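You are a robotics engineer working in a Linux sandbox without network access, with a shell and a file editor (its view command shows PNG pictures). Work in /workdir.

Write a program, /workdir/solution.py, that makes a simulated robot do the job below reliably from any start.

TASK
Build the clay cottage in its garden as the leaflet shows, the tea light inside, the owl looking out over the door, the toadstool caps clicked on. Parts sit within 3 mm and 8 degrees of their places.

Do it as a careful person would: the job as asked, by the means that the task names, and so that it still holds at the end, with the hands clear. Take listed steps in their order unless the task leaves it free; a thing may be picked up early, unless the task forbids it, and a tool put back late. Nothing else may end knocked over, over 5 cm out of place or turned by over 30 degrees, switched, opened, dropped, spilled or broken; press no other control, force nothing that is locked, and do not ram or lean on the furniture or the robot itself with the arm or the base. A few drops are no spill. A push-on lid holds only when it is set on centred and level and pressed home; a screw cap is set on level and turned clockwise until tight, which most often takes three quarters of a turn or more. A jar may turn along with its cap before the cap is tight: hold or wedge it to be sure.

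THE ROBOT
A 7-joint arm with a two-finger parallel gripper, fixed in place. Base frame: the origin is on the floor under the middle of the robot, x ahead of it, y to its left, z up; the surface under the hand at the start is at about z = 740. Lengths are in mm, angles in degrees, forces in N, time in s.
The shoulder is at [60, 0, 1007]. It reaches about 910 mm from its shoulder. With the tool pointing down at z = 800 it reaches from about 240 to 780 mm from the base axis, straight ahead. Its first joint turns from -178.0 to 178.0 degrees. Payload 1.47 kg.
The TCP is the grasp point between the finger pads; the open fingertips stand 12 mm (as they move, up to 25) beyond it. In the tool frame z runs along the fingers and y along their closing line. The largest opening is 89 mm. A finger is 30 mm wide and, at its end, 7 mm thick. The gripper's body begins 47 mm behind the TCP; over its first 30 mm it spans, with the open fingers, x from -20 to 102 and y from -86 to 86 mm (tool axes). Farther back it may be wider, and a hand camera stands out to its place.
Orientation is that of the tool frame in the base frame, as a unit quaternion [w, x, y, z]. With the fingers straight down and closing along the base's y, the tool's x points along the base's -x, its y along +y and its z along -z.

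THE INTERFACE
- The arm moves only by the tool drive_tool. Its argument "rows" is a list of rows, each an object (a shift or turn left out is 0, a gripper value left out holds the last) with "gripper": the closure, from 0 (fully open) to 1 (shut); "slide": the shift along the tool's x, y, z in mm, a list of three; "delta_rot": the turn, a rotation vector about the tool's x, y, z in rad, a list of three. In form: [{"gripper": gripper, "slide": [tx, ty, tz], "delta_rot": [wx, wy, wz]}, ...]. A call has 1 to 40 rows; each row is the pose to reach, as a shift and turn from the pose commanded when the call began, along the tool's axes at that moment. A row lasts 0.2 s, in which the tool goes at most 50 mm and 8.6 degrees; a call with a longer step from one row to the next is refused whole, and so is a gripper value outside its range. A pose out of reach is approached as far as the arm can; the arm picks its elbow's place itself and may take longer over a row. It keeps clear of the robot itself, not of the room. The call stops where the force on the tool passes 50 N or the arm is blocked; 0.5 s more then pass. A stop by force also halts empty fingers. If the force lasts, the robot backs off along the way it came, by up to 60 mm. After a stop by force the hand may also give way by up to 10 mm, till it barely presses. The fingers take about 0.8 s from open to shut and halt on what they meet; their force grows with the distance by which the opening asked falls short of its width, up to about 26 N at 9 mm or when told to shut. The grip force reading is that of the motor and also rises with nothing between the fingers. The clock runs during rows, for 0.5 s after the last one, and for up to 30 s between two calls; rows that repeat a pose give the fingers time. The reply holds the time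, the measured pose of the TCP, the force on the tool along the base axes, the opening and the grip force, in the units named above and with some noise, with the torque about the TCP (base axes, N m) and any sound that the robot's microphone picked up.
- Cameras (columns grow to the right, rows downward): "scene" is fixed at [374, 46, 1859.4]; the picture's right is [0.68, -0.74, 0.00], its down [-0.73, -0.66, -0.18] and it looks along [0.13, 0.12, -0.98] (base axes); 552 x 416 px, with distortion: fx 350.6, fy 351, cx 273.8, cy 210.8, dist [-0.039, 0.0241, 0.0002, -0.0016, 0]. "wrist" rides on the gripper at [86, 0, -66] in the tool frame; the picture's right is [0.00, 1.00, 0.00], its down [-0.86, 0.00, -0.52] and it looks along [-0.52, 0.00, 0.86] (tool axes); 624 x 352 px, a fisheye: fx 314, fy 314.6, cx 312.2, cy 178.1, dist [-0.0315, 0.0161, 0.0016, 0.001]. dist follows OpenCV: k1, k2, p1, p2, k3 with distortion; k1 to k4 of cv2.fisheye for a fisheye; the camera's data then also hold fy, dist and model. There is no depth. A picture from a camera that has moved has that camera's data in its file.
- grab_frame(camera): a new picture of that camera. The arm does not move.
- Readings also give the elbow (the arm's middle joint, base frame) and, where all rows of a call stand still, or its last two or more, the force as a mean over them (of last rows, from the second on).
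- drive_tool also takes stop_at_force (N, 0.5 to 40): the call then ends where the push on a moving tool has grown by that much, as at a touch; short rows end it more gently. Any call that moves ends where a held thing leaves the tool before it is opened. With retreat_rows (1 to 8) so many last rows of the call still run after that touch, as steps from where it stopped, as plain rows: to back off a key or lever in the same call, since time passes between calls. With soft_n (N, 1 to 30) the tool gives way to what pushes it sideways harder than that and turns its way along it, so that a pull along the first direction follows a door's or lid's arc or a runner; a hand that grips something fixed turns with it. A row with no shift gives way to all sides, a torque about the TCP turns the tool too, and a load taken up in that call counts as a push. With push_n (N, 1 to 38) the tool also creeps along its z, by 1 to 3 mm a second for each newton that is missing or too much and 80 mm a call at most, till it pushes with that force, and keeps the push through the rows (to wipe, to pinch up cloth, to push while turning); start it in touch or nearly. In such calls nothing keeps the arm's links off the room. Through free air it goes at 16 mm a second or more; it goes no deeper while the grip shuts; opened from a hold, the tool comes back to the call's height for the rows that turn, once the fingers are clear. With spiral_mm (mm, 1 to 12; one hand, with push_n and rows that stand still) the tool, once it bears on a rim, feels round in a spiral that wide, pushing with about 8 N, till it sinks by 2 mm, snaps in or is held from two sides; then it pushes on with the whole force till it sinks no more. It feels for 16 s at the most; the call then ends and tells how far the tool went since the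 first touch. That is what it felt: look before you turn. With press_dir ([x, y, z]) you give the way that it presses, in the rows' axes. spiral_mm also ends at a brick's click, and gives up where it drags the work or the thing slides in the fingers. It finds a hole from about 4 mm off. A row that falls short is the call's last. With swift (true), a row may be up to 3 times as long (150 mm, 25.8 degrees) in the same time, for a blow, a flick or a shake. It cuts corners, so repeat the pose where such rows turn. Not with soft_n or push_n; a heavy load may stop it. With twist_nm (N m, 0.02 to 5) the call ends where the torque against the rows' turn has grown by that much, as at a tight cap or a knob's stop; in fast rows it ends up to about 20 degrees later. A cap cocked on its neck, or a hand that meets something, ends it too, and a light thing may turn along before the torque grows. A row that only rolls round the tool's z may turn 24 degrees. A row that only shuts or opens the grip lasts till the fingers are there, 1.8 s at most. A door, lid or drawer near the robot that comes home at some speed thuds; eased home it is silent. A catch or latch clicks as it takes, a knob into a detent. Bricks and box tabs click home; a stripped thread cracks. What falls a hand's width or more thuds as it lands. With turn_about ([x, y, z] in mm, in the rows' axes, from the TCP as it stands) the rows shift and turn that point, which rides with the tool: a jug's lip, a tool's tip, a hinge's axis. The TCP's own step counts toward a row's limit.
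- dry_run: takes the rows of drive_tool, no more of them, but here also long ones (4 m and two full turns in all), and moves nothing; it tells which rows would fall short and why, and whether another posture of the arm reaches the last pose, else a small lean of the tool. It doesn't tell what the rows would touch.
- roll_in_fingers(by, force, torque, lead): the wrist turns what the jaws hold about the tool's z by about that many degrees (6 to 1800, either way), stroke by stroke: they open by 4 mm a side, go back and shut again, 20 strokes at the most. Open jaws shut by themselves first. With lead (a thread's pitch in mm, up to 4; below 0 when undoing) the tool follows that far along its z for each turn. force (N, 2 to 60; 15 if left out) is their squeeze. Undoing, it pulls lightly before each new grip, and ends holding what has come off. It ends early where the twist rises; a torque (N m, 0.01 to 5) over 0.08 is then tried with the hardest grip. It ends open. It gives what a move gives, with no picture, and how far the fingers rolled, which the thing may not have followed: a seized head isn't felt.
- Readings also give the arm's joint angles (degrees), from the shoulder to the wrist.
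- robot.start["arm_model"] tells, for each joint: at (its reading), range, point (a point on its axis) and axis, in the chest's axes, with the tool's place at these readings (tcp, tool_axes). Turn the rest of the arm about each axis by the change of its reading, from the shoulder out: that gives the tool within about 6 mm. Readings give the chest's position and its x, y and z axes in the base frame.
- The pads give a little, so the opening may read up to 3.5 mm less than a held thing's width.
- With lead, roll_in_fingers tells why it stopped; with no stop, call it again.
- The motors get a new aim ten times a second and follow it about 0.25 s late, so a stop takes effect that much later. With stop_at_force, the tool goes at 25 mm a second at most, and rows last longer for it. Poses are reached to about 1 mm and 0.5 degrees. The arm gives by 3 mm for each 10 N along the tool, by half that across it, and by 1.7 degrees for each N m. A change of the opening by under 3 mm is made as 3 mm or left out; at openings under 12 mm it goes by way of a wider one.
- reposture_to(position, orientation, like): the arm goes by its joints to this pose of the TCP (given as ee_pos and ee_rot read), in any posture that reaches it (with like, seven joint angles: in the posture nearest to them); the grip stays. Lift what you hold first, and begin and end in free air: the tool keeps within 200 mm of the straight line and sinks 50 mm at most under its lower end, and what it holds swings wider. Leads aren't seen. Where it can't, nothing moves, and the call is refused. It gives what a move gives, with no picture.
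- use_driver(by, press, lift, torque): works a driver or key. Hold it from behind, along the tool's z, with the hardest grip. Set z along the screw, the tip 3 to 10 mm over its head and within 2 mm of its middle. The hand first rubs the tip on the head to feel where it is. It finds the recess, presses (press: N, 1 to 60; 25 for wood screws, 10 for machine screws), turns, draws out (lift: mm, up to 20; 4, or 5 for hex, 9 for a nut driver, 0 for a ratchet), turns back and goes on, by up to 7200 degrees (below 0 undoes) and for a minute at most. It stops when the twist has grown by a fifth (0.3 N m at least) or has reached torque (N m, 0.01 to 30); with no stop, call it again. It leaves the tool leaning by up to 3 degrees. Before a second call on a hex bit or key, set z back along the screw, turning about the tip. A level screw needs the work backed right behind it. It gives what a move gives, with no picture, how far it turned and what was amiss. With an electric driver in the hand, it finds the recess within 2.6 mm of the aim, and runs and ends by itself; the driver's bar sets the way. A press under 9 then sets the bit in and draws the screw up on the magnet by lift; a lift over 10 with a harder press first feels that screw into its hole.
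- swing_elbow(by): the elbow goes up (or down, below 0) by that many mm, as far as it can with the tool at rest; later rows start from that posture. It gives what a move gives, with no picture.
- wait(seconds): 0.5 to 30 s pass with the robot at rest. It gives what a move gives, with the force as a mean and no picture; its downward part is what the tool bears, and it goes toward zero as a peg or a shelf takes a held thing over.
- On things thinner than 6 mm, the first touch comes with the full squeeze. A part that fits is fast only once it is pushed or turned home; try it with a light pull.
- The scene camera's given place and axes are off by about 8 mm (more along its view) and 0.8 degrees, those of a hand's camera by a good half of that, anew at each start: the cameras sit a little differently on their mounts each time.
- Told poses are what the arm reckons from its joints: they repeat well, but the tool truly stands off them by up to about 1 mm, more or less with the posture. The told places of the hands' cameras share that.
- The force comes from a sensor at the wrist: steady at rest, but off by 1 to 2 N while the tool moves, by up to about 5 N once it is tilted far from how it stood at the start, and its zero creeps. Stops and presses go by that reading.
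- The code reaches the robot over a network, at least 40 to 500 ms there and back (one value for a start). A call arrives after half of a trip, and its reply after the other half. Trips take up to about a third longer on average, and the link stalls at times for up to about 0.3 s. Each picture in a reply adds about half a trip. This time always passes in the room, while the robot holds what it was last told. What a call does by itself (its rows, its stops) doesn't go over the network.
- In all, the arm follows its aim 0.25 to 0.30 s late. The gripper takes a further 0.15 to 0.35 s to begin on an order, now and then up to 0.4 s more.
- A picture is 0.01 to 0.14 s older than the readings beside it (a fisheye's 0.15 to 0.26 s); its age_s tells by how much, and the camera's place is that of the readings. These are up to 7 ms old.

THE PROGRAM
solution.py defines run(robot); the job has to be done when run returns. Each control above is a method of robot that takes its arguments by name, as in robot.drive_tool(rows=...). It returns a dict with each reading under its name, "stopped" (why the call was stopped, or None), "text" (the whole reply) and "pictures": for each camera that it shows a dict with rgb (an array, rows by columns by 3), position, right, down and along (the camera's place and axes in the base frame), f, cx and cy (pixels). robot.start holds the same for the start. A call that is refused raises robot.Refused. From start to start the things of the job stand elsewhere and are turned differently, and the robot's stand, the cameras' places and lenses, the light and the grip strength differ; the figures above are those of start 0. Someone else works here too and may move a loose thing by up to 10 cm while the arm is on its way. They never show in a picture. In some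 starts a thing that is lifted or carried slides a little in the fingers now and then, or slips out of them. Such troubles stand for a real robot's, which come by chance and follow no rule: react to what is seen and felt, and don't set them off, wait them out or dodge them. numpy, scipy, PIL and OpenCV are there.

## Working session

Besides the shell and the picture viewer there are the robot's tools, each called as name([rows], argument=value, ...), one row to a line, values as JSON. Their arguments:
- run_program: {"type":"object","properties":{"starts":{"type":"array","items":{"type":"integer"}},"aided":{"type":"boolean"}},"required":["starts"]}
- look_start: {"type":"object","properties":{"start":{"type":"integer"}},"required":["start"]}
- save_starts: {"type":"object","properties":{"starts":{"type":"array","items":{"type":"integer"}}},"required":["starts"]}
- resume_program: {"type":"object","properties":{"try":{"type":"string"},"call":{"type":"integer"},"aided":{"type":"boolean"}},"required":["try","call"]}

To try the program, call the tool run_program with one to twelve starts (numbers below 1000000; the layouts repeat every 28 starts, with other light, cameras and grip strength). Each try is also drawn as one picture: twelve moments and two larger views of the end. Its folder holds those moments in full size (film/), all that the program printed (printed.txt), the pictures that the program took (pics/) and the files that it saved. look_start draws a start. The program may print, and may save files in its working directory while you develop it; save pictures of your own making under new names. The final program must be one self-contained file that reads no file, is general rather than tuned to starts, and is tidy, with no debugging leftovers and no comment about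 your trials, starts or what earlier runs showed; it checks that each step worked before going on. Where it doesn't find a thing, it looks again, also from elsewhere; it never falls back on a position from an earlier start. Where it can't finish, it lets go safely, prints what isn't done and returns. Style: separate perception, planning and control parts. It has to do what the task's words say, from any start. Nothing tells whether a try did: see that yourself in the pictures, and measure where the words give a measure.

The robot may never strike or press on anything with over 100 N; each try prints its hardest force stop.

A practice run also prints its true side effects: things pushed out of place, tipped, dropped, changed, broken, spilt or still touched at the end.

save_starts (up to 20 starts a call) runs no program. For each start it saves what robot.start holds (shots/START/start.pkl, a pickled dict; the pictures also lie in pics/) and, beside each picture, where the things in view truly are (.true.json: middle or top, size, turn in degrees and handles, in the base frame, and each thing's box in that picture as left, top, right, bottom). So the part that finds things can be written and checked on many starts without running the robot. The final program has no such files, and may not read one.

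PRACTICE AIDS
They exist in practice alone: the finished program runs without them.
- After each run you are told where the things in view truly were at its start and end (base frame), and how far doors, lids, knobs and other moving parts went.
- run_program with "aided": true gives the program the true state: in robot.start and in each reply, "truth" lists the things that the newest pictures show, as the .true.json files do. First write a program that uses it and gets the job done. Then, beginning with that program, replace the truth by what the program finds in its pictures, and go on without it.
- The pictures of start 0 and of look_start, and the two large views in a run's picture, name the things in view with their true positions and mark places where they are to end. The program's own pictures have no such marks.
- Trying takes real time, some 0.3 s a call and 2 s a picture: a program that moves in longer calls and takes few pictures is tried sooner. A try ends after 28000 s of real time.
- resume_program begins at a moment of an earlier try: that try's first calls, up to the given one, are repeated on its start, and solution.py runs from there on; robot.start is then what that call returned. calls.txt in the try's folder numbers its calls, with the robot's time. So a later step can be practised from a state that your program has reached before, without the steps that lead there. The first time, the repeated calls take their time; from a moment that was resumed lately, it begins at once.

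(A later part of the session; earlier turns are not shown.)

```bash
cd /workdir && sed -n 1,430p src/f_control.py
```

```text
# ======================================================================================
# Control: the arm, the camera, and moving about among the things.
# ======================================================================================


class Trouble(Exception):
    """Something did not go as planned."""


class OutOfReach(Trouble):
    """The arm fell short of a pose."""


class Arm:
    """Moves the tool to poses in the base frame and keeps the latest readings.

    Rows count from the commanded pose, which is never told: it is reckoned here as aim.
    """

    LAG = np.array([0.8, 0.8, 0.8, 0.33, 0.33, 0.33])

    def __init__(self, robot):
        self.robot, self.sounds = robot, ""
        self._read(robot.start)
        self.aim = self.pose

    def _read(self, reply):
        self.pose = shift(*reply["ee_pos"])
        self.pose[:3, :3] = Rotation.from_quat(np.roll(reply["ee_rot"], -1)).as_matrix()
        self.opening, self.joints, self.stopped = reply["opening"], reply["joint angles"], reply["stopped"]
        self.fell_short = "out of reach" in reply["text"]
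        self.sounds += reply.get("heard") or ""
        note(reply=reply)

    def _call(self, control, **arguments):
        try:
            self._read(control(**arguments))
        except self.robot.Refused as refusal:
            raise Trouble(f"a move was refused ({refusal})") from None

    def _reckon(self, poses):
        aim = poses[-1]
        if self.stopped:
            aim = min(poses, key=lambda pose: np.linalg.norm(difference(pose, self.pose)))
            way = unit(poses[-1][:3, 3] - poses[len(poses) // 2 - 1][:3, 3])
            aim = shift(*way * (way @ (self.pose - aim)[:3, 3])) @ aim
        lag = difference(aim, self.pose)
        self.aim = aim @ step(lag - np.clip(lag * (0.9, 0.9, 0.9, 1, 1, 1), -self.LAG, self.LAG))

    def drive(self, poses, opening=None, **options):
        """Runs one row for each pose; tells whether nothing stopped them."""
        for first in range(0, len(poses), 40):
            rows, some = [], poses[first:first + 40]
            for pose in some:
                delta = difference(self.aim, pose)
                rows.append({"slide": delta[:3].tolist(), "delta_rot": np.radians(delta[3:]).tolist()})
                if opening is not None:
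                    rows[-1]["gripper"] = float(np.clip(1 - opening / 89, 0, 1))
            self._call(self.robot.drive_tool, rows=rows, **options)
            self._reckon([self.aim] + some)
            if self.stopped:
                return False
            if self.fell_short and np.abs(difference(some[-1], self.pose)).max() > 3:
                raise OutOfReach("the arm fell short")
        return True

    def follow(self, path, speed=40.0, opening=None):
        poses = timed([self.aim] + list(path), speed)
        if not self.drive(poses + poses[-1:] * 2, opening):
            raise Trouble(f"the arm was stopped ({self.stopped})")

    def lift(self, height, speed):
        self.follow(rise(self.aim, self.aim[2, 3] + height)[1:], speed)

    def sink(self, goal, point, speed, force):
        """Feels its way straight down until a point that rides with the tool is where it would be at goal.

        Tells whether it touched something on the way.
        """
        x, y, z = apply(goal, point) - self.pose[:3, :3] @ point - self.aim[:3, 3]
        heights = np.r_[0, np.linspace(0, z, int(abs(z) / speed) + 2), z]
        return not self.drive([shift(x, y, height) @ self.aim for height in heights], stop_at_force=force)

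    def feel_round(self, width, force):
        """From a touch on a rim, circles under a downward push until the tool sinks."""
        down = self.pose[:3, :3].T @ (0, 0, -1)
        self._call(self.robot.drive_tool, rows=[{}] * 3, push_n=force, spiral_mm=width, press_dir=down.tolist())
        self.aim = self.pose

    def set_opening(self, opening):
        self.drive([self.aim] * 2, opening)

    def reposture(self, pose, joints):
        orientation = np.roll(Rotation.from_matrix(pose[:3, :3]).as_quat(), 1)
        self._call(self.robot.reposture_to, position=pose[:3, 3].tolist(), orientation=orientation.tolist(),
                   like=[float(angle) for angle in joints])
        self._reckon([pose])


class Camera:
    """The camera on the hand, with what has been learnt about its mount and its colours."""

    def __init__(self, robot, arm):
        self.robot, self.arm = robot, arm
        self.mount = inverse(arm.pose) @ View(robot.start["pictures"]["wrist"]).told
        self.correction, self.table = np.eye(4), tone_of(TABLE_COLOUR)

    def view(self):
        view = View(self.robot.grab_frame(camera="wrist")["pictures"]["wrist"], self.correction)
        self.arm.pose = view.told @ inverse(self.mount)
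        fingers = Shape(*[(part, HOLE) for part in finger_solids(self.arm.opening)], spacing=50)
        view.hand = [Body("fingers", fingers, self.arm.pose)]
        return view

    def maps(self, views):
        return [ColourMap(view, self.table) for view in views]


class World:
    """What stands on the table, as far as it is known, and which seats have their parts."""

    def __init__(self):
        self.standing, self.seated = [], {}

    def bodies(self, *apart):
        return [body for thing in self.standing for body in thing.with_riders() if body not in apart]

    def named(self, name):
        return next((body for body in self.bodies() if body.name == name), None)

    def loose(self, name):
        return [body for body in self.bodies(*self.seated.values()) if body.name == name]

    def missing(self, name):
        return sum(seat.name == name and seat not in self.seated for seat in SEATS) - len(self.loose(name))

    def support(self, part):
        """The body on which a part stands; None for the table."""
        return next((body for body in self.bodies() if part in body.riders), None)

    def add(self, part, support=None):
        (support.riders if support else self.standing).append(part)

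    def remove(self, part):
        support = self.support(part)
        (support.riders if support else self.standing).remove(part)

    def terrain(self, *apart):
        return Terrain(self.bodies(*apart))


class Pilot:
    """Brings the hand, and the body that it holds in the tool frame, from place to place without a touch."""

    REST_RADIUS, REST_HEIGHT, MOST_WINDING = 400.0, 1110.0, 35.0

    def __init__(self, arm, camera, world):
        self.arm, self.camera, self.world = arm, camera, world
        self.held = None

    def _points(self, opening):
        points = hand_points(round(max(self.arm.opening, opening or 0)))
        return np.vstack([points, apply(self.held.pose, self.held.shape.points)]) if self.held else points

    def _fly(self, goal, opening):
        legs = plan_route(self.arm.aim, self.arm.joints[6], goal, self.world.terrain(), self._points(opening))
        if legs is None:
            raise Trouble("there is no clear way")
        for leg, new_opening in zip(legs, (None, opening, opening)):
            if np.abs(difference(leg[0], leg[-1])).max() > 0.5 or len(leg) > 2:
                self.arm.follow(leg[1:], opening=new_opening)

    def travel(self, goal, opening=None):
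        try:
            self._fly(goal, opening)
        except OutOfReach:
            self.rest()
            self._fly(goal, opening)

    def rest(self):
        """Goes up and back from the work, into a plain posture."""
        with contextlib.suppress(OutOfReach):
            self.arm.lift(max(self.REST_HEIGHT - self.arm.aim[2, 3], 1), 40.0)
        azimuth, twist = azimuth_of(self.arm.aim[:3, 3]), np.clip(self.arm.joints[6], -120, 120)
        self.arm.reposture(from_polar(azimuth, self.REST_RADIUS, self.REST_HEIGHT, 0, 0, twist),
                           [azimuth, 0, 0, 100, 0, 80, twist])

    def unwind(self):
        """The arm's spare joint winds up as it works, and would bring the others to their stops."""
        if abs(self.arm.joints[2]) > self.MOST_WINDING:
            self.rest()

    def look_at(self, point, distance, like=None, opening=None):
        like = self.arm.aim if like is None else like
        pose = plan_look(point, distance, like, self.camera.mount, self.world.terrain(), self._points(opening))
        if pose is None:
            raise Trouble("there is no place to look from")
        self.travel(pose, opening)
        return self.camera.view()


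# ======================================================================================
# Control: looking for things, and keeping the world up to date.
# ======================================================================================


class Scout:
    """Decides where to look, and enters what it sees in the world."""

    # A sweep looks straight down from an outer and an inner ring: the tool's radius and its azimuths.
    RINGS = ((590, range(90, -61, -30)), (420, range(-45, 91, 45)))
    SWEEP_HEIGHT, SWEEP_LEAN, SWEEP_OFFSETS = 1130, -31, (0, -15, 10)
    LIKELY, FOUND, SURE, SEEN = 0.3, 0.48, 0.58, 0.35

    def __init__(self, pilot):
        self.pilot, self.arm, self.camera, self.world = pilot, pilot.arm, pilot.camera, pilot.world
        self.views, self.offsets = [], itertools.cycle(self.SWEEP_OFFSETS)

    def sweep(self):
        """Takes views of the whole table, each time from other places than the last."""
        self.views, offset = [], next(self.offsets)
        for radius, azimuths in self.RINGS:
            for azimuth in azimuths:
                pose = from_polar(azimuth + offset, radius, self.SWEEP_HEIGHT, 0, self.SWEEP_LEAN, 0)
                self.pilot.travel(pose, FULL_OPENING)
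                self.views.append(self.camera.view())

    def survey(self):
        """Finds the plate, learns the camera's true place from it, and then finds everything else."""
        for _ in self.SWEEP_OFFSETS:
            self.sweep()
            found = search(new_body("plate"), self.camera.maps(self.views), [], most=2)
            note("plate", [round(float(s.score), 2) for s in found])
            if found and found[0].score > self.LIKELY:
                break
        else:
            raise Trouble("the garden plate is not to be found")
        plate = found[0].body
        self.world.add(plate)
        self.camera.table = table_tone(self.views, plate)
        leaflet = search_leaflet(self.camera.maps(self.views), [plate])[0].body
        self.world.add(leaflet)
        self.calibrate(plate)
        found = search_leaflet(self.camera.maps(self.views), [plate])
        note("leaflet", [round(float(s.score), 2) for s in found], found[0].body.pose[:2, 3], yaw_of(found[0].body.pose))
        leaflet.move_to(found[0].body.pose)
        self.find_missing()
        for _ in self.SWEEP_OFFSETS[1:]:
            if any(self.world.missing(name) for name in PARTS):
                self.take_stock()

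    def calibrate(self, plate):
        views = []
        for twist, lean in ((-130, 0), (-65, -25), (0, 0), (65, -25), (130, 0)):
            like = from_polar(azimuth_of(plate.middle), 0, 0, 0, 0, twist) @ turn(y=-lean)
            views.append(self.pilot.look_at(plate.pose[:3, 3], 270, like))
        self.camera.correction, pose = calibrate_camera(views + self.views, plate)
        plate.move_to(pose)
        note("calibration", difference(np.eye(4), self.camera.correction), pose[:3, 3], yaw_of(pose))

    def find_missing(self):
        maps = self.camera.maps(self.views)
        if not self.world.named("rack"):
            rack = new_body("rack")
            rack.riders = [new_body(name, shift(0, slot * RACK_PITCH, RACK_FLOOR)) for name, slot in RACKED]
            found = search(rack.as_one(), maps, self.world.bodies())
            note("rack", [round(float(s.score), 2) for s in found])
            if found and found[0].score > self.LIKELY:
                rack.move_to(found[0].body.pose)
                self.world.add(rack)
        doubtful = []
        for name in filter(self.world.missing, PARTS):
            found = search(new_body(name), maps, self.world.bodies())
            note(name, [round(float(s.score), 2) for s in found], found[0].body.pose[:2, 3] if found else "")
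            for sighting in found[:self.world.missing(name)]:
                if sighting.score > self.SURE:
                    self.world.add(sighting.body)
                elif sighting.score > self.LIKELY:
                    doubtful.append(sighting.body)
        for body in doubtful:
            self.look_closer(body)

    def look_closer(self, body):
        """Enters a body in the world if nearer views bear it out."""
        views = [self.pilot.look_at(body.middle, 260, turn(z=turned) @ self.arm.aim) for turned in (0, 60)]
        sighting = confirm(body, self.camera.maps(views), self.world.bodies())
        note("CLOSER", body.name, round(float(sighting.score), 2))
        if sighting.score > self.FOUND:
            self.world.add(sighting.body)

    def take_stock(self):
        """Looks over the table again: forgets what is gone from its place, and finds it anew."""
        self.sweep()
        maps = self.camera.maps(self.views)
        for body in list(self.world.standing):
            if body.name == "leaflet" or not showing(body, maps, self.world.bodies(*body.with_riders())):
                continue
            whole, others = body.as_one(), self.world.bodies(*body.with_riders())
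            sighting = confirm(whole, maps, others)
            note("stock", body.name, round(float(sighting.score), 2))
            if sighting.score < self.FOUND and body.name in ("plate", "rack"):
                sighting = max([sighting] + search(whole, maps, others), key=lambda sighting: sighting.score)
            if sighting.score > self.FOUND:
                body.move_to(sighting.body.pose)
            elif body.name not in ("plate", "rack"):
                self.world.remove(body)
        self.find_missing()

    def free_places(self, part):
        """Places near the plate where the table is bare and leaves room for a part and the fingers."""
        plate = self.world.named("plate")
        azimuth = azimuth_of(plate.middle)
        places = np.array([from_polar(azimuth + side, radius, TABLE_Z, 0, 0, 0)[:3, 3]
                           for side in range(-75, 76, 5) for radius in (380, 440, 500, 560)])
        disc = lathe([(share * (part.shape.radius + 35), 0) for share in (0.4, 0.8, 1.2, 1.6, 2)])
        bare = table_plan(self.camera.maps(self.views), lambda m: m.bare, places[:, None] + disc).mean(1)
        room = self.world.terrain(part).room([shift(*place) for place in places], disc + (0, 0, 1))
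        places = places[(bare > 0.8) & (room >= 12)]
        return places[np.argsort(np.linalg.norm(places - part.middle, axis=1))][:6]

    def fit(self, body, view, sigmas, spans=None):
        fit = fit_body([view], body, self.world.bodies(body), sigmas, spans)
        note("  fit", body.name, difference(body.pose, fit.pose), round(fit.score, 2), fit.count)
        return fit

    def follow_up(self, body, view, reach):
        """Corrects a body's place within reach of where it is thought to be; tells whether the view shows it."""
        turning = 0 if SYMMETRY[body.name] == ROUND else min(8.0, 80 * reach / body.shape.radius)
        fit = self.fit(body, view, (reach, reach, 0.1, 0.02, 0.02, turning), (reach, reach, 0, 0, 0, turning))
        if fit.score > self.SEEN:
            body.move_to(fit.pose)
        return fit.score > self.SEEN

    def close_ups(self, part, like, opening):
        """Views of a part from nearby, from one side after the other."""
        for turned, tilted in ((0, 0), (50, -20), (-50, -20)):
            yield self.pilot.look_at(part.middle, 130 + part.shape.radius, turn(z=turned) @ like @ turn(y=tilted),
                                     max(opening, 50))

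    def pinpoint(self, part, like, opening):
        """Finds exactly where a part stands, or forgets it if it is gone."""
        rack = self.world.support(part)
        for view in self.close_ups(part, turn(z=40) @ like if rack else like, opening):
            if not rack:
                if self.follow_up(part, view, 6):
                    return
            elif self.follow_up(rack, view, 5):
                fit = self.fit(part, view, (3, 0.2, 0.02, 0.02, 0.02, 0.05), (8, 0, 0, 0, 0, 0))
                if fit.score > self.SEEN:
                    part.move_to(fit.pose)
                    return
        if not rack:
            self.world.remove(part)
        raise Trouble(f"the {part.name} is not where it was")

    def still_there(self, part):
        return self.fit(part, self.camera.view(), (0.5, 0.5, 0.3, 0.05, 0.05, 0.3)).score > self.SEEN

    def shows_seated(self, part):
        """Whether any of a few close views shows a part in its seat."""
        for view in self.close_ups(part, self.arm.aim, self.arm.opening):
            self.follow_up(self.world.named("plate"), view, 4)
            fit = self.fit(part, view, (0.3, 0.3, 0.02, 0.02, 0.02, 0.2 * (SYMMETRY[part.name] != ROUND)))
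            if fit.score > self.SEEN:
                part.move_to(fit.pose)
                return True
        return False

    def shows_stray(self, name):
        """Whether the table shows one more of a kind of part than is known."""
        self.sweep()
        found = search(new_body(name), self.camera.maps(self.views), self.world.bodies())
        return any(sighting.score > self.SURE for sighting in found)


# ======================================================================================
# Control: the work itself.
# ======================================================================================


@dataclass
class Load:
    """A part in the hand: its grip, where it came from, and the opening at which the fingers met it."""
    part: Body
    grip: Grip
    support: Body
    origin: np.ndarray
    opening: float


class Builder:
    """Puts the kit together, part by part."""

    ATTEMPTS, WAYS_IN = 6, 6
    HOME, BESIDE, MOST_SLIDE, SPIRAL = 3.5, 3.5, 13.0, 2.5
    GENTLE, FIRM, PRESSES = 3.0, 9.0, (14, 26, 38)

    def __init__(self, robot):
        self.arm, self.world = Arm(robot), World()
        self.camera = Camera(robot, self.arm)
        self.pilot = Pilot(self.arm, self.camera, self.world)
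        self.scout = Scout(self.pilot)
        self.load, self.done = None, []

    def build(self):
        self.scout.survey()
        for seat in SEATS:
            self.fill(seat)
            self.done.append(seat)

    def fill(self, seat):
        for attempt in range(self.ATTEMPTS):
            try:
                if attempt:
                    self.put_back()
                    self.pilot.rest()
                    self.scout.take_stock()
                while seat not in self.world.seated:
                    self.fetch(seat)
                self.inspect(seat)
                if seat.clicks:
                    self.click(self.world.seated[seat])
                return
            except Trouble as trouble:
                print(f"{seat.name}: {trouble}")
                note("TROUBLE", trouble)
        raise Trouble(f"the {seat.name} could not be put in its place")

    def fetch(self, seat):
```

```bash
cd /workdir && sed -n '431,$p' src/f_control.py
```

```text
        """Brings a part to its seat or, if no grip suits both ends of that way, to a handier place on the table."""
        host = self.world.named(seat.host)
        target = host.pose @ seat.pose
        plans = []
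        for part in self.world.loose(seat.name):
            terrain = self.world.terrain(part)
            tips = (0, 3, -3, 6, -6) if self.world.support(part) else (0,)
            direct = plan_transfer(part, [target], seat.depth, terrain, tips)
            plans.append((direct, part, host))
            if not direct or direct.cost > 2 * STAGING_COST:
                plans.append((plan_staging(part, self.scout.free_places(part), target, seat.depth, terrain, tips), part, None))
        if not any(transfer for transfer, _, _ in plans):
            raise Trouble("there is no way to grip it" if plans else "it is not to be seen")
        transfer, part, support = min((plan for plan in plans if plan[0]), key=lambda plan: plan[0].cost)
        note("==", part.name, round(transfer.cost, 1), "w", transfer.grip.width, "lean", round(180 - tilt_of(transfer.grip.tool)),
             "tip", transfer.tip, "STAGING" * (support is None), [p[0] and round(float(p[0].cost), 1) for p in plans])
        self.pilot.unwind()
        self.take(part, transfer)
        if support:
            self.put(transfer.target, host, seat.depth, seat.ledge)
            part.move_to(host.pose @ seat.pose)
            self.world.seated[seat] = part
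        else:
            self.put(transfer.target)
        self.withdraw(transfer.grip)

    def take(self, part, transfer):
        grip, support = transfer.grip, self.world.support(part)
        part.move_to(transfer.source)
        for _ in range(2):
            self.scout.pinpoint(part, transfer.tool_at(part.pose), transfer.opening)
            tool = transfer.tool_at(part.pose)
            self.pilot.travel(raised(tool, grip.depth + 5), transfer.opening)
            if self.scout.still_there(part):
                break
        if self.arm.sink(tool, np.zeros(3), 3.0, 4):
            raise Trouble("the fingers met something on their way down")
        self.arm.set_opening(0)
        note("gripped", self.arm.opening, grip.width, difference(tool, self.arm.pose))
        if abs(self.arm.opening - grip.width) > 3.5:
            self.arm.set_opening(transfer.opening)
            raise Trouble("it is not between the fingers")
        self.world.remove(part)
        self.pilot.held = part.at(step(difference(self.arm.pose, tool) * (1, 0, 1, 0, 1, 0)) @ inverse(grip.tool))
        self.load = Load(part, grip, support, part.pose, self.arm.opening)
        self.arm.sounds = ""
        self.arm.lift(12, 4.0)
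        self.check_hold()

    def check_hold(self):
        if abs(self.arm.opening - self.load.opening) > 3:
            raise Trouble("it has slipped")

    def aim_at(self, support):
        """Looks past the held part at what it is to sit on."""
        view = self.camera.view()
        view.hand.append(self.pilot.held.at(self.arm.pose @ self.pilot.held.pose))
        base = self.world.named("rack" if support.name == "rack" else "plate")
        if not self.scout.follow_up(base, view, 3):
            raise Trouble(f"the {base.name} is not where it was")
        if support is not base:
            self.scout.follow_up(support, view, 1)

    def put(self, target, support=None, depth=0.0, ledge=0.0):
        """Sets the held part down at a pose, on the table or into the guides of a support, and opens the fingers."""
        self.pilot.travel(raised(target, depth + HOVER) @ inverse(self.pilot.held.pose))
        if support:
            relative = inverse(support.pose) @ target
            self.aim_at(support)
            target = support.pose @ relative
            self.insert(target, depth + HOVER, ledge)
        else:
            self.touch_down(target, HOVER)
        self.arm.set_opening(self.load.grip.opening(RELEASE_GAP))
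        self.unload(target, support)

    def unload(self, pose, support):
        self.load.part.move_to(pose)
        self.world.add(self.load.part, support)
        self.load = self.pilot.held = None

    def lower(self, target, force):
        """Lowers the held part towards a pose until it bears with a force; gives its height above that pose."""
        held = self.pilot.held
        self.arm.sink(raised(target, -6) @ inverse(held.pose), held.pose[:3, 3], 1.0, force)
        self.check_hold()
        note("lower", force, difference(target, self.arm.pose @ held.pose), self.arm.sounds)
        return (self.arm.pose @ held.pose - target)[2, 3]

    def touch_down(self, target, height):
        """Brings the held part to a height above a pose, and lowers it gently from there."""
        start = raised(target, height) @ inverse(self.pilot.held.pose)
        self.arm.follow([raised(self.arm.aim, max(start[2, 3] - self.arm.aim[2, 3] - 3, 0)), start], 3.0)
        return self.lower(target, self.GENTLE)

    def settle(self, target, height, home):
        height = self.touch_down(target, height)
        return height if height < home else self.lower(target, self.FIRM)

    def insert(self, target, clear, ledge):
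        """Brings the held part home in its guides; where it stays on a rim, it feels round for the way in.

        A part that has slid in the fingers stops short although it is home. So one that stops a little short is
        first set on the ledge beside the seat, which tells how low it hangs.
        """
        home, gauged = self.HOME, False
        height = self.settle(target, clear, home)
        for _ in range(self.WAYS_IN):
            if height < home:
                return
            if height < self.MOST_SLIDE and not gauged:
                clear, gauged = ledge + height + 4, True
                home += max(self.touch_down(target @ shift(y=self.BESIDE), clear) - ledge, 0)
                note("gauge", round(home - self.HOME, 1), "APPLIED" * bool(home - self.HOME > 2))
                height = self.settle(target, clear, home)
            else:
                self.arm.feel_round(self.SPIRAL, self.FIRM)
                note("spiral", difference(target, self.arm.pose @ self.pilot.held.pose), self.arm.stopped)
                seat = shift(*(self.arm.pose @ self.pilot.held.pose - target)[:2, 3]) @ target
                rim, height = height, self.lower(seat, self.GENTLE)
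                if height > rim - 3:
                    height = self.settle(target, rim + 6, home)
        if height > home:
            raise Trouble("it does not go in")

    def withdraw(self, grip):
        self.arm.lift(grip.depth + 5, 8.0)

    def put_back(self):
        """Returns what is in the hand to where it came from; a part that has fallen is first looked for there."""
        load = self.load
        if load:
            self.arm.set_opening(0)
            if self.arm.opening > 2.5:
                load.opening = self.arm.opening
                self.put(load.origin, load.support, *[RACK_DEPTH * bool(load.support)] * 2)
                self.withdraw(load.grip)
            else:
                self.unload(load.origin, load.support)

    def inspect(self, seat):
        """A part was felt to go home. If it can't be made out there, it must at least be nowhere else."""
        if not self.scout.shows_seated(self.world.seated[seat]):
            note("NOT SEEN SEATED")
            if self.scout.shows_stray(seat.name):
                self.world.remove(self.world.seated.pop(seat))
                raise Trouble("it has not stayed in its place")

    def click(self, part):
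        """Presses a cap home with the shut fingertips, harder each time, until it is heard to snap."""
        tool = plan_press(part, self.world.terrain(part))
        if tool is None:
            raise Trouble("there is no room to press it")
        self.pilot.travel(raised(tool, HOVER), 0)
        for force in self.PRESSES:
            self.arm.sink(raised(tool, -18), np.zeros(3), 1.0, force)
            note("press", force, self.arm.sounds, difference(tool, self.arm.pose), self.arm.stopped)
            self.arm.follow([raised(tool, 4)], 3.0)
            if "snap" in self.arm.sounds:
                return
        raise Trouble("it does not click")

    def stand_clear(self):
        """Lets go of whatever is still held, as low as it will go, and takes the hand away."""
        with contextlib.suppress(Trouble):
            self.put_back()
        with contextlib.suppress(Trouble):
            if self.load:
                self.arm.sink(raised(self.arm.aim, TABLE_Z - self.arm.aim[2, 3]), np.zeros(3), 3.0, 4)
                self.arm.set_opening(self.load.grip.opening(RELEASE_GAP))
            self.pilot.rest()


def run(robot):
    builder = Builder(robot)
    try:
        builder.build()
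    except Trouble as trouble:
        print(f"Stopped: {trouble}. Not done: {', '.join(seat.name for seat in SEATS if seat not in builder.done)}.")
    else:
        print("The cottage and its garden are built.")
    finally:
        builder.stand_clear()
```

```bash
cd /workdir && diff /tmp/src_ctx6a/e_planning.py src/e_planning.py; diff /tmp/src_ctx6a/f_control.py src/f_control.py; diff /tmp/src_ctx6a/b_kit.py src/b_kit.py; cat dev/sm.py; ls runs
```

```text
285,304d284
< class Hunt:
<     """Where a seat may truly lie beside the place where it was seen. Each miss rules some offsets out."""
< 
<     PITCH, PLAY, SPREAD = 0.2, 0.55, 0.9
< 
<     def __init__(self, shape):
<         self.swing = np.radians(shape.high[0])
<         self.offsets = np.mgrid[-14:15, -14:15, -3:4].transpose(1, 2, 3, 0) * (self.PITCH, self.PITCH, 0.25)
<         self.belief = (1 + ((self.offsets / (self.SPREAD, self.SPREAD, 0.6)) ** 2).sum(-1)) ** -3
< 
<     def likeliest(self):
<         chance = ndimage.gaussian_filter(self.belief, (1.6, 1.6, 0.2 / self.swing / 0.25), mode="constant")
<         x, y, yaw = self.offsets[np.unravel_index(chance.argmax(), chance.shape)]
<         return shift(x, y) @ turn(z=yaw)
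< 
<     def missed_at(self, offset):
<         x, y, yaw = np.abs(self.offsets - (*offset[:2, 3], yaw_of(offset))).transpose(3, 0, 1, 2)
<         self.belief[(x < self.PLAY) & (y + yaw * self.swing < self.PLAY)] *= 0.1
< 
< 
24c24
<         self.robot = robot
---
>         self.robot, self.sounds = robot, ""
32,33c32,34
<         self.heard, self.fell_short = reply.get("heard", ""), "out of reach" in reply["text"]
<         self.force = np.array(reply["force"], float)
---
>         self.fell_short = "out of reach" in reply["text"]
>         self.sounds += reply.get("heard") or ""
>         note(reply=reply)
83a85,90
>     def feel_round(self, width, force):
>         """From a touch on a rim, circles under a downward push until the tool sinks."""
>         down = self.pose[:3, :3].T @ (0, 0, -1)
>         self._call(self.robot.drive_tool, rows=[{}] * 3, push_n=force, spiral_mm=width, press_dir=down.tolist())
>         self.aim = self.pose
> 
204,207c211,214
<     # Sweeps over the table: the azimuths, the radius, the height and the lean of the tool.
<     SWEEPS = [(range(90, -61, -30), 520, 1130, -31), (range(-75, 106, 30), 600, 1110, -42),
<               (range(105, -76, -30), 400, 1110, -18)]
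<     LIKELY, FOUND, SEEN = 0.3, 0.5, 0.35
---
>     # A sweep looks straight down from an outer and an inner ring: the tool's radius and its azimuths.
>     RINGS = ((590, range(90, -61, -30)), (420, range(-45, 91, 45)))
>     SWEEP_HEIGHT, SWEEP_LEAN, SWEEP_OFFSETS = 1130, -31, (0, -15, 10)
>     LIKELY, FOUND, SURE, SEEN = 0.3, 0.48, 0.58, 0.35
211c218
<         self.views = []
---
>         self.views, self.offsets = [], itertools.cycle(self.SWEEP_OFFSETS)
213,218c220,227
<     def sweep(self, number):
<         azimuths, radius, height, lean = self.SWEEPS[number % len(self.SWEEPS)]
<         self.views = []
<         for azimuth in azimuths:
<             self.pilot.travel(from_polar(azimuth, radius, height, 0, lean, 0), FULL_OPENING)
<             self.views.append(self.camera.view())
---
>     def sweep(self):
>         """Takes views of the whole table, each time from other places than the last."""
>         self.views, offset = [], next(self.offsets)
>         for radius, azimuths in self.RINGS:
>             for azimuth in azimuths:
>                 pose = from_polar(azimuth + offset, radius, self.SWEEP_HEIGHT, 0, self.SWEEP_LEAN, 0)
>                 self.pilot.travel(pose, FULL_OPENING)
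>                 self.views.append(self.camera.view())
222,223c231,232
<         for number in range(len(self.SWEEPS)):
<             self.sweep(number)
---
>         for _ in self.SWEEP_OFFSETS:
>             self.sweep()
239a249,251
>         for _ in self.SWEEP_OFFSETS[1:]:
>             if any(self.world.missing(name) for name in PARTS):
>                 self.take_stock()
260,267c272,290
<         for name in dict.fromkeys(LOOSE + [name for name, _ in RACKED]):
<             count = self.world.missing(name)
<             if count > 0:
<                 found = search(new_body(name), maps, self.world.bodies())
<                 note(name, [round(float(s.score), 2) for s in found], found[0].body.pose[:2, 3] if found else "")
<                 for sighting in found[:count]:
<                     if sighting.score > self.FOUND:
<                         self.world.add(sighting.body)
---
>         doubtful = []
>         for name in filter(self.world.missing, PARTS):
>             found = search(new_body(name), maps, self.world.bodies())
>             note(name, [round(float(s.score), 2) for s in found], found[0].body.pose[:2, 3] if found else "")
>             for sighting in found[:self.world.missing(name)]:
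>                 if sighting.score > self.SURE:
>                     self.world.add(sighting.body)
>                 elif sighting.score > self.LIKELY:
>                     doubtful.append(sighting.body)
>         for body in doubtful:
>             self.look_closer(body)
> 
>     def look_closer(self, body):
>         """Enters a body in the world if nearer views bear it out."""
>         views = [self.pilot.look_at(body.middle, 260, turn(z=turned) @ self.arm.aim) for turned in (0, 60)]
>         sighting = confirm(body, self.camera.maps(views), self.world.bodies())
>         note("CLOSER", body.name, round(float(sighting.score), 2))
>         if sighting.score > self.FOUND:
>             self.world.add(sighting.body)
269c292
<     def take_stock(self, number):
---
>     def take_stock(self):
271c294
<         self.sweep(number)
---
>         self.sweep()
314,315c337,339
<         for turned in (0, 50, -50):
<             yield self.pilot.look_at(part.middle, 130 + part.shape.radius, turn(z=turned) @ like, max(opening, 50))
---
>         for turned, tilted in ((0, 0), (50, -20), (-50, -20)):
>             yield self.pilot.look_at(part.middle, 130 + part.shape.radius, turn(z=turned) @ like @ turn(y=tilted),
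>                                      max(opening, 50))
339,342c363,364
<             self.follow_up(self.world.named("plate"), view, 2)
<             turning = SYMMETRY[part.name] != ROUND
<             self.fit(part, view, (3, 3, 3, 3, 3, 3 * turning), (3, 3, 0, 0, 0, 0))
<             fit = self.fit(part, view, (0.3, 0.3, 0.02, 0.02, 0.02, 0.2 * turning))
---
>             self.follow_up(self.world.named("plate"), view, 4)
>             fit = self.fit(part, view, (0.3, 0.3, 0.02, 0.02, 0.02, 0.2 * (SYMMETRY[part.name] != ROUND)))
347a370,375
>     def shows_stray(self, name):
>         """Whether the table shows one more of a kind of part than is known."""
>         self.sweep()
>         found = search(new_body(name), self.camera.maps(self.views), self.world.bodies())
>         return any(sighting.score > self.SURE for sighting in found)
> 
367c395,397
<     ATTEMPTS, PROBES, HOME, BESIDE = 6, 26, 3.5, 3.5
---
>     ATTEMPTS, WAYS_IN = 6, 6
>     HOME, BESIDE, MOST_SLIDE, SPIRAL = 3.5, 3.5, 13.0, 2.5
>     GENTLE, FIRM, PRESSES = 3.0, 9.0, (14, 26, 38)
388c418
<                     self.scout.take_stock(attempt - 1)
---
>                     self.scout.take_stock()
439c469
<         note("gripped", self.arm.opening, grip.width, self.arm.force, difference(tool, self.arm.pose))
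---
>         note("gripped", self.arm.opening, grip.width, difference(tool, self.arm.pose))
445a476
>         self.arm.sounds = ""
446a478
>         self.check_hold()
471c503
<             self.touch_down(target, np.eye(4), HOVER)
---
>             self.touch_down(target, HOVER)
480,481c512,513
<     def touch_down(self, target, offset, height, force=3.0):
<         """Lowers the held part from a height at an offset from a target; gives where it touched, from that target."""
---
>     def lower(self, target, force):
>         """Lowers the held part towards a pose until it bears with a force; gives its height above that pose."""
483,486c515
<         goal = target @ offset @ inverse(held.pose)
<         start = raised(goal, height)
<         self.arm.follow([raised(self.arm.aim, max(start[2, 3] - self.arm.aim[2, 3] - 3, 0)), start], 3.0)
<         self.arm.sink(raised(goal, -6), held.pose[:3, 3], 1.0, force)
---
>         self.arm.sink(raised(target, -6) @ inverse(held.pose), held.pose[:3, 3], 1.0, force)
488,490c517,528
<         reached = inverse(target) @ self.arm.pose @ held.pose
<         note("lower", difference(np.eye(4), offset)[[0, 1, 5]], difference(np.eye(4), reached), self.arm.force, (self.arm.stopped or "")[:17], self.arm.heard)
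<         return reached
---
>         note("lower", force, difference(target, self.arm.pose @ held.pose), self.arm.sounds)
>         return (self.arm.pose @ held.pose - target)[2, 3]
> 
>     def touch_down(self, target, height):
>         """Brings the held part to a height above a pose, and lowers it gently from there."""
>         start = raised(target, height) @ inverse(self.pilot.held.pose)
>         self.arm.follow([raised(self.arm.aim, max(start[2, 3] - self.arm.aim[2, 3] - 3, 0)), start], 3.0)
>         return self.lower(target, self.GENTLE)
> 
>     def settle(self, target, height, home):
>         height = self.touch_down(target, height)
>         return height if height < home else self.lower(target, self.FIRM)
493c531
<         """Feels for the way in: wherever the part lands on a rim, it is lifted and tried a little aside.
---
>         """Brings the held part home in its guides; where it stays on a rim, it feels round for the way in.
495,496c533,534
<         A part that has slid in the fingers would seem to land on a rim when it is home, so after some misses its
<         length is gauged on the ledge beside the seat.
---
>         A part that has slid in the fingers stops short although it is home. So one that stops a little short is
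>         first set on the ledge beside the seat, which tells how low it hangs.
498,509c536,539
<         held = self.pilot.held
<         hunt, height = Hunt(held.shape), clear
<         for probe in range(self.PROBES):
<             if probe % 12 == 2:
<                 slide = self.touch_down(target, shift(y=self.BESIDE), clear)[2, 3] - ledge
<                 note("gauge", round(slide, 1), "APPLIED" * bool(abs(slide) > 2))
<                 height = ledge + 4
<                 if abs(slide) > 2:
<                     held.move_to(inverse(self.arm.pose) @ raised(self.arm.pose @ held.pose, -slide))
<                     hunt = Hunt(held.shape)
<             reached = self.touch_down(target, hunt.likeliest(), height, min(3 + probe / 3, 7))
<             if reached[2, 3] < self.HOME:
---
>         home, gauged = self.HOME, False
>         height = self.settle(target, clear, home)
>         for _ in range(self.WAYS_IN):
>             if height < home:
511,515c541,554
<             if reached[2, 3] < height - 10:
<                 hunt = Hunt(held.shape)
<             height = reached[2, 3] + 4
<             hunt.missed_at(reached)
<         raise Trouble("it does not go in")
---
>             if height < self.MOST_SLIDE and not gauged:
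>                 clear, gauged = ledge + height + 4, True
>                 home += max(self.touch_down(target @ shift(y=self.BESIDE), clear) - ledge, 0)
>                 note("gauge", round(home - self.HOME, 1), "APPLIED" * bool(home - self.HOME > 2))
>                 height = self.settle(target, clear, home)
>             else:
>                 self.arm.feel_round(self.SPIRAL, self.FIRM)
>                 note("spiral", difference(target, self.arm.pose @ self.pilot.held.pose), self.arm.stopped)
>                 seat = shift(*(self.arm.pose @ self.pilot.held.pose - target)[:2, 3]) @ target
>                 rim, height = height, self.lower(seat, self.GENTLE)
>                 if height > rim - 3:
>                     height = self.settle(target, rim + 6, home)
>         if height > home:
>             raise Trouble("it does not go in")
533,534c572,573
<         part = self.world.seated[seat]
<         if not self.scout.shows_seated(part):
---
>         """A part was felt to go home. If it can't be made out there, it must at least be nowhere else."""
>         if not self.scout.shows_seated(self.world.seated[seat]):
535a575,577
>             if self.scout.shows_stray(seat.name):
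>                 self.world.remove(self.world.seated.pop(seat))
>                 raise Trouble("it has not stayed in its place")
543c585
<         for force in (14, 26, 38):
---
>         for force in self.PRESSES:
545,546c587
<             note("press", force, self.arm.heard, self.arm.force, difference(tool, self.arm.pose), self.arm.stopped)
<             heard = self.arm.heard
---
>             note("press", force, self.arm.sounds, difference(tool, self.arm.pose), self.arm.stopped)
548c589
<             if heard:
---
>             if "snap" in self.arm.sounds:
196,197c196,199
< LOOSE = ["roof", "large tier", "medium tier", "small tier", "tea light", "fence", "fence", "cap", "cap", "owl",
<          "chimney pot", "chimney"]
---
> 
> # In the order in which they are looked for: what is easy to tell comes first.
> PARTS = ["roof", "large tier", "medium tier", "small tier", "tea light", "fence", "cap", "owl", "chimney pot",
>          "chimney", "door", "doorway gable", "window gable", "side wall"]
"""Short report of runs: python3 dev/sm.py 017"""
exec(open('/workdir/dev/rl.py').read())
import re,os
def tname(n): return 'cap' if 'cap' in n else NAMES.get(n,n)
for d in sorted(sum([glob.glob(f'/workdir/runs/{a}*') for a in sys.argv[1:]],[])):
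    if not os.path.exists(d+'/notes.txt'): continue
    L=open(d+'/notes.txt').read().split('\n'); out=[]; probes=[]; low=[]
    for l in L:
        m=re.match(r'\[(\d+)\] (.*)',l)
        if not m:
            if l.strip(): out.append(l)
            continue
        c,t=m.groups()
        if t.startswith('=='): probes.append(0); cur=t
        if t.startswith('==') and 'STAGING' in t: out.append(l[:70])
        if t.startswith('lower'): probes[-1]+=1
        if t.startswith('spiral'): low.append(f'S{c}'+('' if 'sank' in t else '?'))
        if t.startswith('heard') and 'snap' not in t: low.append(f'{c}:{t}')
        if t.startswith('gauge') and 'APPLIED' not in t: low.append('g'+t.split()[1])
        if 'TROUBLE' in t or 'APPLIED' in t or 'NOT SEEN' in t or 'CLOSER' in t or 'Traceback' in t: out.append(f'[{c}] {cur[3:13] if probes else ""}: {t[:110]}')
        if t.startswith('press') and 'snap' in t: low.append('p'+t.split()[1]+('!' if 'limit' in t else ''))
        m=re.match(r'([a-z ]+) \[(0\.\d+(?:, [\d.]+)*)\]',t)
        if m and not probes:
            sc=[float(x) for x in m.group(2).split(',')]; n=2 if m.group(1) in('cap','fence') else 1
            if len(sc)<n or sc[n-1]<0.56: low.append(f'{m.group(1)}{sc[:n+1]}')
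    print(os.path.basename(d),'probes',','.join(map(str,probes)),' '.join(low),L[-2][-9:])
    for o in out: print('    ',o)
    R=Run(os.path.basename(d))
    last={}
    for v in R.views:
        for t in v['truth'] or []:
            last.setdefault(tname(t['name']),[]).append((v['call'],t))
    if not last: continue
    P=last['plate'][-1][1]; plate=on_table(*P['centre'][:2],P['yaw']); host={'plate':plate}; bad=[]
    fit=[f for f in R.fits if f['name']=='plate'][-1]['fit']
    if np.abs(difference(plate,fit)).max()<1.5: host={'plate':fit}
    for seat in SEATS:
        pose=host[seat.name]=host[seat.host]@seat.pose; mid=apply(pose,SHAPES[seat.name].middle)
        if seat.name not in last: bad.append(seat.name+' unseen'); continue
        c=max(c for c,t in last[seat.name] if np.linalg.norm(np.array(t['centre'])-mid)<30) if any(np.linalg.norm(np.array(t['centre'])-mid)<30 for c,t in last[seat.name]) else 0
        T=[t for cc,t in last[seat.name] if cc==c]
        if not T: bad.append(seat.name+' not there'); continue
        t=min(T,key=lambda t:np.linalg.norm(np.array(t['centre'])-mid)); e=np.array(t['centre'])-mid
        sy=SYMMETRY[seat.name]; dy=0 if sy==ROUND else (t['yaw']-yaw_of(pose)+sy/2)%sy-sy/2
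        if np.linalg.norm(e)>(3.2 if seat.name=='owl' else 2.4) or abs(dy)>4 or t['tilt']>2: bad.append(f'{seat.name} {e.round(1)} yaw {dy:.0f} tilt {t["tilt"]}')
    print('     TRUTH', 'ok' if not bad else bad)
002_start1
004_start1
005_start20
006_start12
006_start20
006_start5
006_start7
007_start7
008_start7
009_start7
010_start7
011_start7
012_start7
013_start6
014_start6
015_start6
016_start119
016_start120
017_start112
017_start113
017_start114
017_start115
017_start116
017_start117
017_start118
017_start134
018_start121
018_start122
018_start123
018_start124
018_start125
018_start126
018_start127
018_start128
019_start129
019_start130
019_start131
019_start132
019_start133
019_start135
019_start136
019_start137
019_start138
019_start139
020_start138
021_start137
022_start136
023_start130
024_start135
025_start135
026_start140
026_start141
026_start142
026_start143
026_start144
026_start145
026_start146
026_start147
026_start148
026_start149
```

```bash
cd /workdir && cat src/c_vision.py
```

```text
# ======================================================================================
# Perception: cameras, and fitting the shapes to the edges in their pictures.
# ======================================================================================

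# Brightness and two colour differences; the latter weigh more, since shade leaves them alone.
COLOUR_AXES = np.array([[0.5, 0.5, 0.5], [1.2, -1.2, 0.0], [0.6, 0.6, -1.2]], np.float32)
PROFILE_STEP = 0.5
CELL = 2.0


@dataclass(eq=False)
class Body:
    """A shape at a pose in the base frame, with the bodies that stand on it."""
    name: str
    shape: Shape
    pose: np.ndarray
    riders: list = field(default_factory=list)

    @property
    def middle(self):
        return apply(self.pose, self.shape.middle)

    def at(self, pose):
        return Body(self.name, self.shape, pose)

    def move_to(self, pose):
        for rider in self.riders:
            rider.move_to(pose @ inverse(self.pose) @ rider.pose)
        self.pose = pose
        self.__dict__.pop("relief", None)

    def with_riders(self):
        return [self] + [body for rider in self.riders for body in rider.with_riders()]

    def as_one(self):
        """The body and its riders as a single body."""
        solids = [(apply(inverse(self.pose) @ body.pose, points), colour)
                  for body in self.with_riders() for points, colour in body.shape.solids]
        return Body(self.name, Shape(*solids), self.pose) if self.riders else self

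    def distance(self, points):
        return self.shape.distance(apply(inverse(self.pose), points))

    def relief(self):
        """The first cell of the table's grid under the body, and the body's heights from there on."""
        corners = apply(self.pose, self.shape.corners)[:, :2] / CELL
        first, last = np.floor(corners.min(0)).astype(int), np.ceil(corners.max(0)).astype(int)
        cells = np.mgrid[first[0]:last[0] + 1, first[1]:last[1] + 1].reshape(2, -1).T
        eye = self.middle + (0, 0, 1e6)
        rays = unit(np.c_[cells * CELL, np.full(len(cells), TABLE_Z)] - eye) @ self.pose[:3, :3]
        depth = np.concatenate([self.shape.cast(apply(inverse(self.pose), eye), some)[0]
                                for some in np.array_split(rays, len(rays) // 2000 + 1)])
        return first, np.maximum(eye[2] - depth, 0).astype(np.float32).reshape(last - first + 1)


def new_body(name, pose=np.eye(4)):
    return Body(name, SHAPES[name], pose)


class View:
    """A picture with its camera, and the bodies of the hand that stand in its way."""

    def __init__(self, picture, correction=np.eye(4), hand=()):
        self.rgb = picture["rgb"].astype(np.float32)
        self.size = np.array(self.rgb.shape[1::-1])
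        self.told = shift(*picture["position"])
        axes = np.array([picture["right"], picture["down"], picture["along"]], float).T
        self.told[:3, :3] = Rotation.from_matrix(axes).as_matrix()
        self.pose = self.told @ correction
        self.focal = np.array([picture["f"], picture.get("fy", picture["f"])])
        self.centre = np.array([picture["cx"], picture["cy"]])
        self.dist = np.array(picture.get("dist", np.zeros(5)), float)
        self.fisheye = picture.get("model") == "fisheye"
        self.hand = list(hand)
        self.features = cv2.GaussianBlur(self.rgb @ COLOUR_AXES.T, (0, 0), 0.6)

    @property
    def eye(self):
        return self.pose[:3, 3]

    def project(self, points):
        """The pixels of points in the base frame."""
        p = apply(inverse(self.pose), points)
        if self.fisheye:
            radius = np.hypot(p[..., 0], p[..., 1]) + 1e-9
            angle = np.arctan2(radius, p[..., 2])
            flat = p[..., :2] * (angle * np.polyval(np.r_[self.dist[::-1], 1], angle ** 2) / radius)[..., None]
        else:
            k1, k2, p1, p2, k3 = self.dist
            x, y = (np.clip(p[..., i] / np.maximum(p[..., 2], 1), -2, 2) for i in (0, 1))
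            r2 = x * x + y * y
            scale = 1 + r2 * (k1 + r2 * (k2 + r2 * k3))
            flat = np.stack([x * scale + 2 * p1 * x * y + p2 * (r2 + 2 * x * x),
                             y * scale + 2 * p2 * x * y + p1 * (r2 + 2 * y * y)], -1)
        return flat * self.focal + self.centre

    def rays(self, pixels):
        """The directions, in the base frame, in which pixels look."""
        flat = ((np.asarray(pixels, float) - self.centre) / self.focal).reshape(-1, 1, 2)
        undistort = cv2.fisheye.undistortPoints if self.fisheye else cv2.undistortPoints
        flat = undistort(flat, np.eye(3), self.dist).reshape(-1, 2)
        return unit(np.c_[flat, np.ones(len(flat))]) @ self.pose[:3, :3].T

    def shows(self, pixels, margin=2):
        inside = ((pixels >= margin) & (pixels <= self.size - 1 - margin)).all(-1)
        if self.fisheye:
            inside &= np.linalg.norm((pixels - self.centre) / self.focal, axis=-1) < 1.03
        return inside

    def cast(self, rays, bodies):
        """For each ray: the distance, colour and index of the first body that it meets (-1: the table)."""
        depth, owner = np.full(len(rays), np.inf), np.full(len(rays), -1)
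        colour = np.tile(np.array(TABLE_COLOUR, float), (len(rays), 1))
        for index, body in enumerate(list(bodies) + self.hand):
            towards = body.middle - self.eye
            near = np.flatnonzero(towards @ towards - np.maximum(rays @ towards, 0) ** 2 < body.shape.radius ** 2)
            if len(near):
                reach, face = body.shape.cast(apply(inverse(body.pose), self.eye), rays[near] @ body.pose[:3, :3])
                first = reach < depth[near]
                near, face = near[first], face[first]
                upward = body.shape.planes[face, :3] @ body.pose[2, :3]
                depth[near], owner[near] = reach[first], index
                colour[near] = body.shape.colours[face] * (0.58 + 0.42 * upward)[:, None]
        return depth, colour, owner


def sample(image, pixels):
    """Interpolates an image at a table of pixels."""
    pixels = pixels.astype(np.float32)
    return cv2.remap(image, pixels[..., 0], pixels[..., 1], cv2.INTER_LINEAR, borderMode=cv2.BORDER_REPLICATE)


class Edges:
    """The edges that a body should show in a view, and how well the picture bears them out nearby."""

    def __init__(self, view, body, others, reach, frame, most=450):
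        self.view = view
        points, tangents = body.shape.edges_from(apply(inverse(body.pose), view.eye))
        world = apply(body.pose, points)
        pixels = view.project(world)
        along = view.project(world + 0.1 * tangents @ body.pose[:3, :3].T) - pixels
        pixel_size = np.linalg.norm(world - view.eye, axis=1) / view.focal[0]
        keep = np.flatnonzero(view.shows(pixels, 3) & (np.linalg.norm(along, axis=1) * pixel_size > 0.025))
        keep = keep[::max(1, len(keep) // (2 * most))]
        normals = unit(along[keep])[:, ::-1] * (1, -1)
        contrast = np.zeros((0, 3))
        if len(keep):
            contrast = self._expected_contrast(world[keep], pixels[keep], normals, body, others)
        clear = np.linalg.norm(contrast, axis=1) > 14
        keep = keep[clear]
        self.points, self.pixels, self.normals = apply(inverse(frame), world[keep]), pixels[keep], normals[clear]
        self.offsets = np.arange(-reach, reach + PROFILE_STEP / 2, PROFILE_STEP)
        self.response = self._response(unit(contrast[clear])) if len(keep) else np.zeros((0, len(self.offsets)))
        level = max(np.median(view.features[::8, ::8, 0]), 40.0)
        self.strength = self.response / (self.response + 0.035 * level)

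    def __len__(self):
        return len(self.points)

    def _expected_contrast(self, world, pixels, normals, body, others):
        """The step in colour across each edge; zero where it is hidden or borders on the hand."""
        view, bodies = self.view, [body] + list(others)
        distance = np.linalg.norm(world - view.eye, axis=1)
        before, after = (view.cast(view.rays(pixels + side * 0.6 * normals), bodies) for side in (-1, 1))
        own = [(owner == 0) & (np.abs(depth - distance) < 7) for depth, _, owner in (before, after)]
        free = [(depth > distance - 7) & (owner < len(bodies)) for depth, _, owner in (before, after)]
        return (after[1] - before[1]) @ COLOUR_AXES.T * ((own[0] | own[1]) & free[0] & free[1])[:, None]

    def _response(self, contrast):
        """The slope of the picture across each edge, in the expected sense."""
        offsets = np.r_[self.offsets[0] - PROFILE_STEP, self.offsets, self.offsets[-1] + PROFILE_STEP]
        across = self.pixels[:, None] + offsets[:, None] * self.normals[:, None]
        along = (self.normals[:, ::-1] * (1, -1))[:, None]
        colours = sum(sample(self.view.features, across + k * along) for k in (-1.2, 0, 1.2)) / 3
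        profile = (colours * contrast[:, None]).sum(2)
        return np.maximum(profile[:, 2:] - profile[:, :-2], 0) / (2 * PROFILE_STEP)

    def offset_at(self, pose):
        """How far across its edge each point lies when the body is at a pose."""
        return ((self.view.project(apply(pose, self.points)) - self.pixels) * self.normals).sum(1)

    def slopes(self, pose):
        """The change of those offsets with each of the six numbers of a step of the body."""
        here = self.offset_at(pose)
        return np.stack([(self.offset_at(pose @ step(0.05 * e)) - here) / 0.05 for e in np.eye(6)], 1)

    def match(self, offsets, tolerance):
        """The distance from each offset to the best edge of the picture near it, and that edge's strength."""
        r = self.response
        peak = (r[:, 1:-1] >= r[:, :-2]) & (r[:, 1:-1] > r[:, 2:])
        closeness = np.exp(-0.5 * ((self.offsets[1:-1] - offsets[:, None]) / tolerance) ** 2)
        best = (peak * np.sqrt(r[:, 1:-1]) * closeness).argmax(1)
        rows = np.arange(len(r))
        a, b, c = (r[rows, best + k] for k in range(3))
        found = self.offsets[best + 1] + PROFILE_STEP * np.clip((a - c) / (2 * (a - 2 * b + c) - 1e-9), -1, 1)
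        return found - offsets, self.strength[rows, best + 1] * peak[rows, best]

    def weighted_match(self, pose, tolerance):
        error, strength = self.match(self.offset_at(pose), tolerance)
        return error, strength ** 2 / (1 + (error / (0.6 * tolerance)) ** 2) ** 2


@dataclass
class Fit:
    """A pose, the share of the expected edges that the pictures bear out, and how many there are."""
    pose: np.ndarray
    score: float
    count: int


def search_pose(edge_sets, pose, spans):
    """The best pose on a grid that reaches as far as spans along the six numbers of a step."""
    slopes = [edges.slopes(pose) for edges in edge_sets]
    speed = np.sqrt((np.vstack(slopes) ** 2).mean(0)) + 1e-6
    counts = np.minimum(np.ceil(np.array(spans) * speed / 0.8), 12).astype(int)
    grid = np.array(list(itertools.product(*[np.linspace(-s, s, 2 * n + 1) for s, n in zip(spans, counts)])))
    total = np.zeros(len(grid))
    for edges, slope in zip(edge_sets, slopes):
        rows = np.arange(0, len(edges), max(1, sum(map(len, edge_sets)) // 350))
        table = ndimage.gaussian_filter1d(edges.strength[rows] ** 2, 1.0, axis=1)
        table[:, [0, -1]] = 0
        index = np.rint((grid @ slope[rows].T - edges.offsets[0]) / PROFILE_STEP).astype(int)
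        total += table[np.arange(len(rows)), np.clip(index, 0, table.shape[1] - 1)].sum(1)
    return pose @ step(grid[total.argmax()])


def refine_pose(edge_sets, pose, prior, sigmas, tolerances):
    """Least squares on the matched edges, held to a prior pose by sigmas for the six numbers of a step."""
    stiffness = np.diag(1 / np.maximum(sigmas, 1e-3) ** 2)
    for tolerance in tolerances:
        normal, gradient = stiffness.copy(), stiffness @ difference(pose, prior)
        for edges in edge_sets:
            error, weight = edges.weighted_match(pose, tolerance)
            slope = edges.slopes(pose)
            normal += slope.T @ (slope * weight[:, None])
            gradient += slope.T @ (weight * error)
        pose = pose @ step(np.linalg.solve(normal, gradient))
    return pose


def fit_body(views, body, others, sigmas, spans=None, frame=None):
    """Fits a body to views, starting at its pose; with spans, a search of that reach comes first.

    Sigmas and spans count along the axes of frame, or else along those of the body.
    """
    frame = body.pose if frame is None else frame
    local = inverse(frame) @ body.pose

    def edges_at(at, reach):
        return [edges for edges in (Edges(view, body.at(at @ local), others, reach, at) for view in views) if len(edges)]

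    pose, edge_sets = frame, []
    if spans is not None:
        nearest = min(np.linalg.norm(body.middle - view.eye) for view in views)
        travel = np.linalg.norm(spans[:3]) + np.radians(max(spans[3:])) * body.shape.radius
        edge_sets = edges_at(pose, min(np.ceil(travel * views[0].focal[0] / nearest) + 2, 45))
        if edge_sets:
            pose = search_pose(edge_sets, pose, spans)
    for tolerances in ((2.5, 2.0, 1.5), (1.5, 1.2, 1.0), (1.0, 1.0)):
        edge_sets = edges_at(pose, 5)
        if not edge_sets:
            return Fit(body.pose, 0.0, 0)
        pose = refine_pose(edge_sets, pose, frame, sigmas, tolerances)
    error, strength = np.hstack([edges.match(edges.offset_at(pose), 1.0) for edges in edge_sets])
    return Fit(pose @ local, float(np.mean((np.abs(error) < 0.8) & (strength > 0.4))), len(error))


def calibrate_camera(views, body):
    """Finds together how the hand's camera sits on its mount and where a body is, from many sides of it."""
    fits = [(view, fit_body([view], body, [], (20, 20, 10, 1, 1, 5), (18, 18, 9, 0, 0, 0))) for view in views]
    fits = [(view, fit) for view, fit in fits if fit.score > 0.5 and fit.count > 150]
    matrix = np.vstack([np.c_[view.told[:3, :3], -np.eye(3)[:, :2]] for view, _ in fits] + [0.02 * np.eye(5)])
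    wanted = np.concatenate([(body.pose - fit.pose)[:3, 3] for _, fit in fits] + [np.zeros(5)])
    first = np.linalg.lstsq(matrix, wanted, rcond=None)[0]
    correction, pose = shift(*first[:3]), shift(*first[3:]) @ body.pose
    sigmas = np.array([8, 8, 8, 0.8, 0.8, 0.8, 30, 30, 0.1, 0.02, 0.02, 10])
    for tolerance in (4.0, 3.0, 2.0, 1.5, 1.0, 1.0):
        normal = np.diag(1 / sigmas ** 2)
        gradient = normal @ np.r_[difference(correction, np.eye(4)), difference(pose, on_table(*pose[:2, 3], yaw_of(pose)))]
        for view, _ in fits:
            view.pose = view.told @ correction
            edges = Edges(view, body.at(pose), [], 8, pose)
            error, weight = edges.weighted_match(pose, tolerance)
            weight *= 30 / len(edges)
            moved = [view.pose @ step(-0.05 * e) @ inverse(view.pose) @ pose for e in np.eye(6)]
            slope = np.c_[np.stack([edges.offset_at(m) / 0.05 for m in moved], 1), edges.slopes(pose)]
            normal += slope.T @ (slope * weight[:, None])
            gradient += slope.T @ (weight * error)
        delta = np.linalg.solve(normal, gradient)
        correction, pose = correction @ step(delta[:6]), pose @ step(delta[6:])
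    for view in views:
        view.pose = view.told @ correction
    return correction, pose
```

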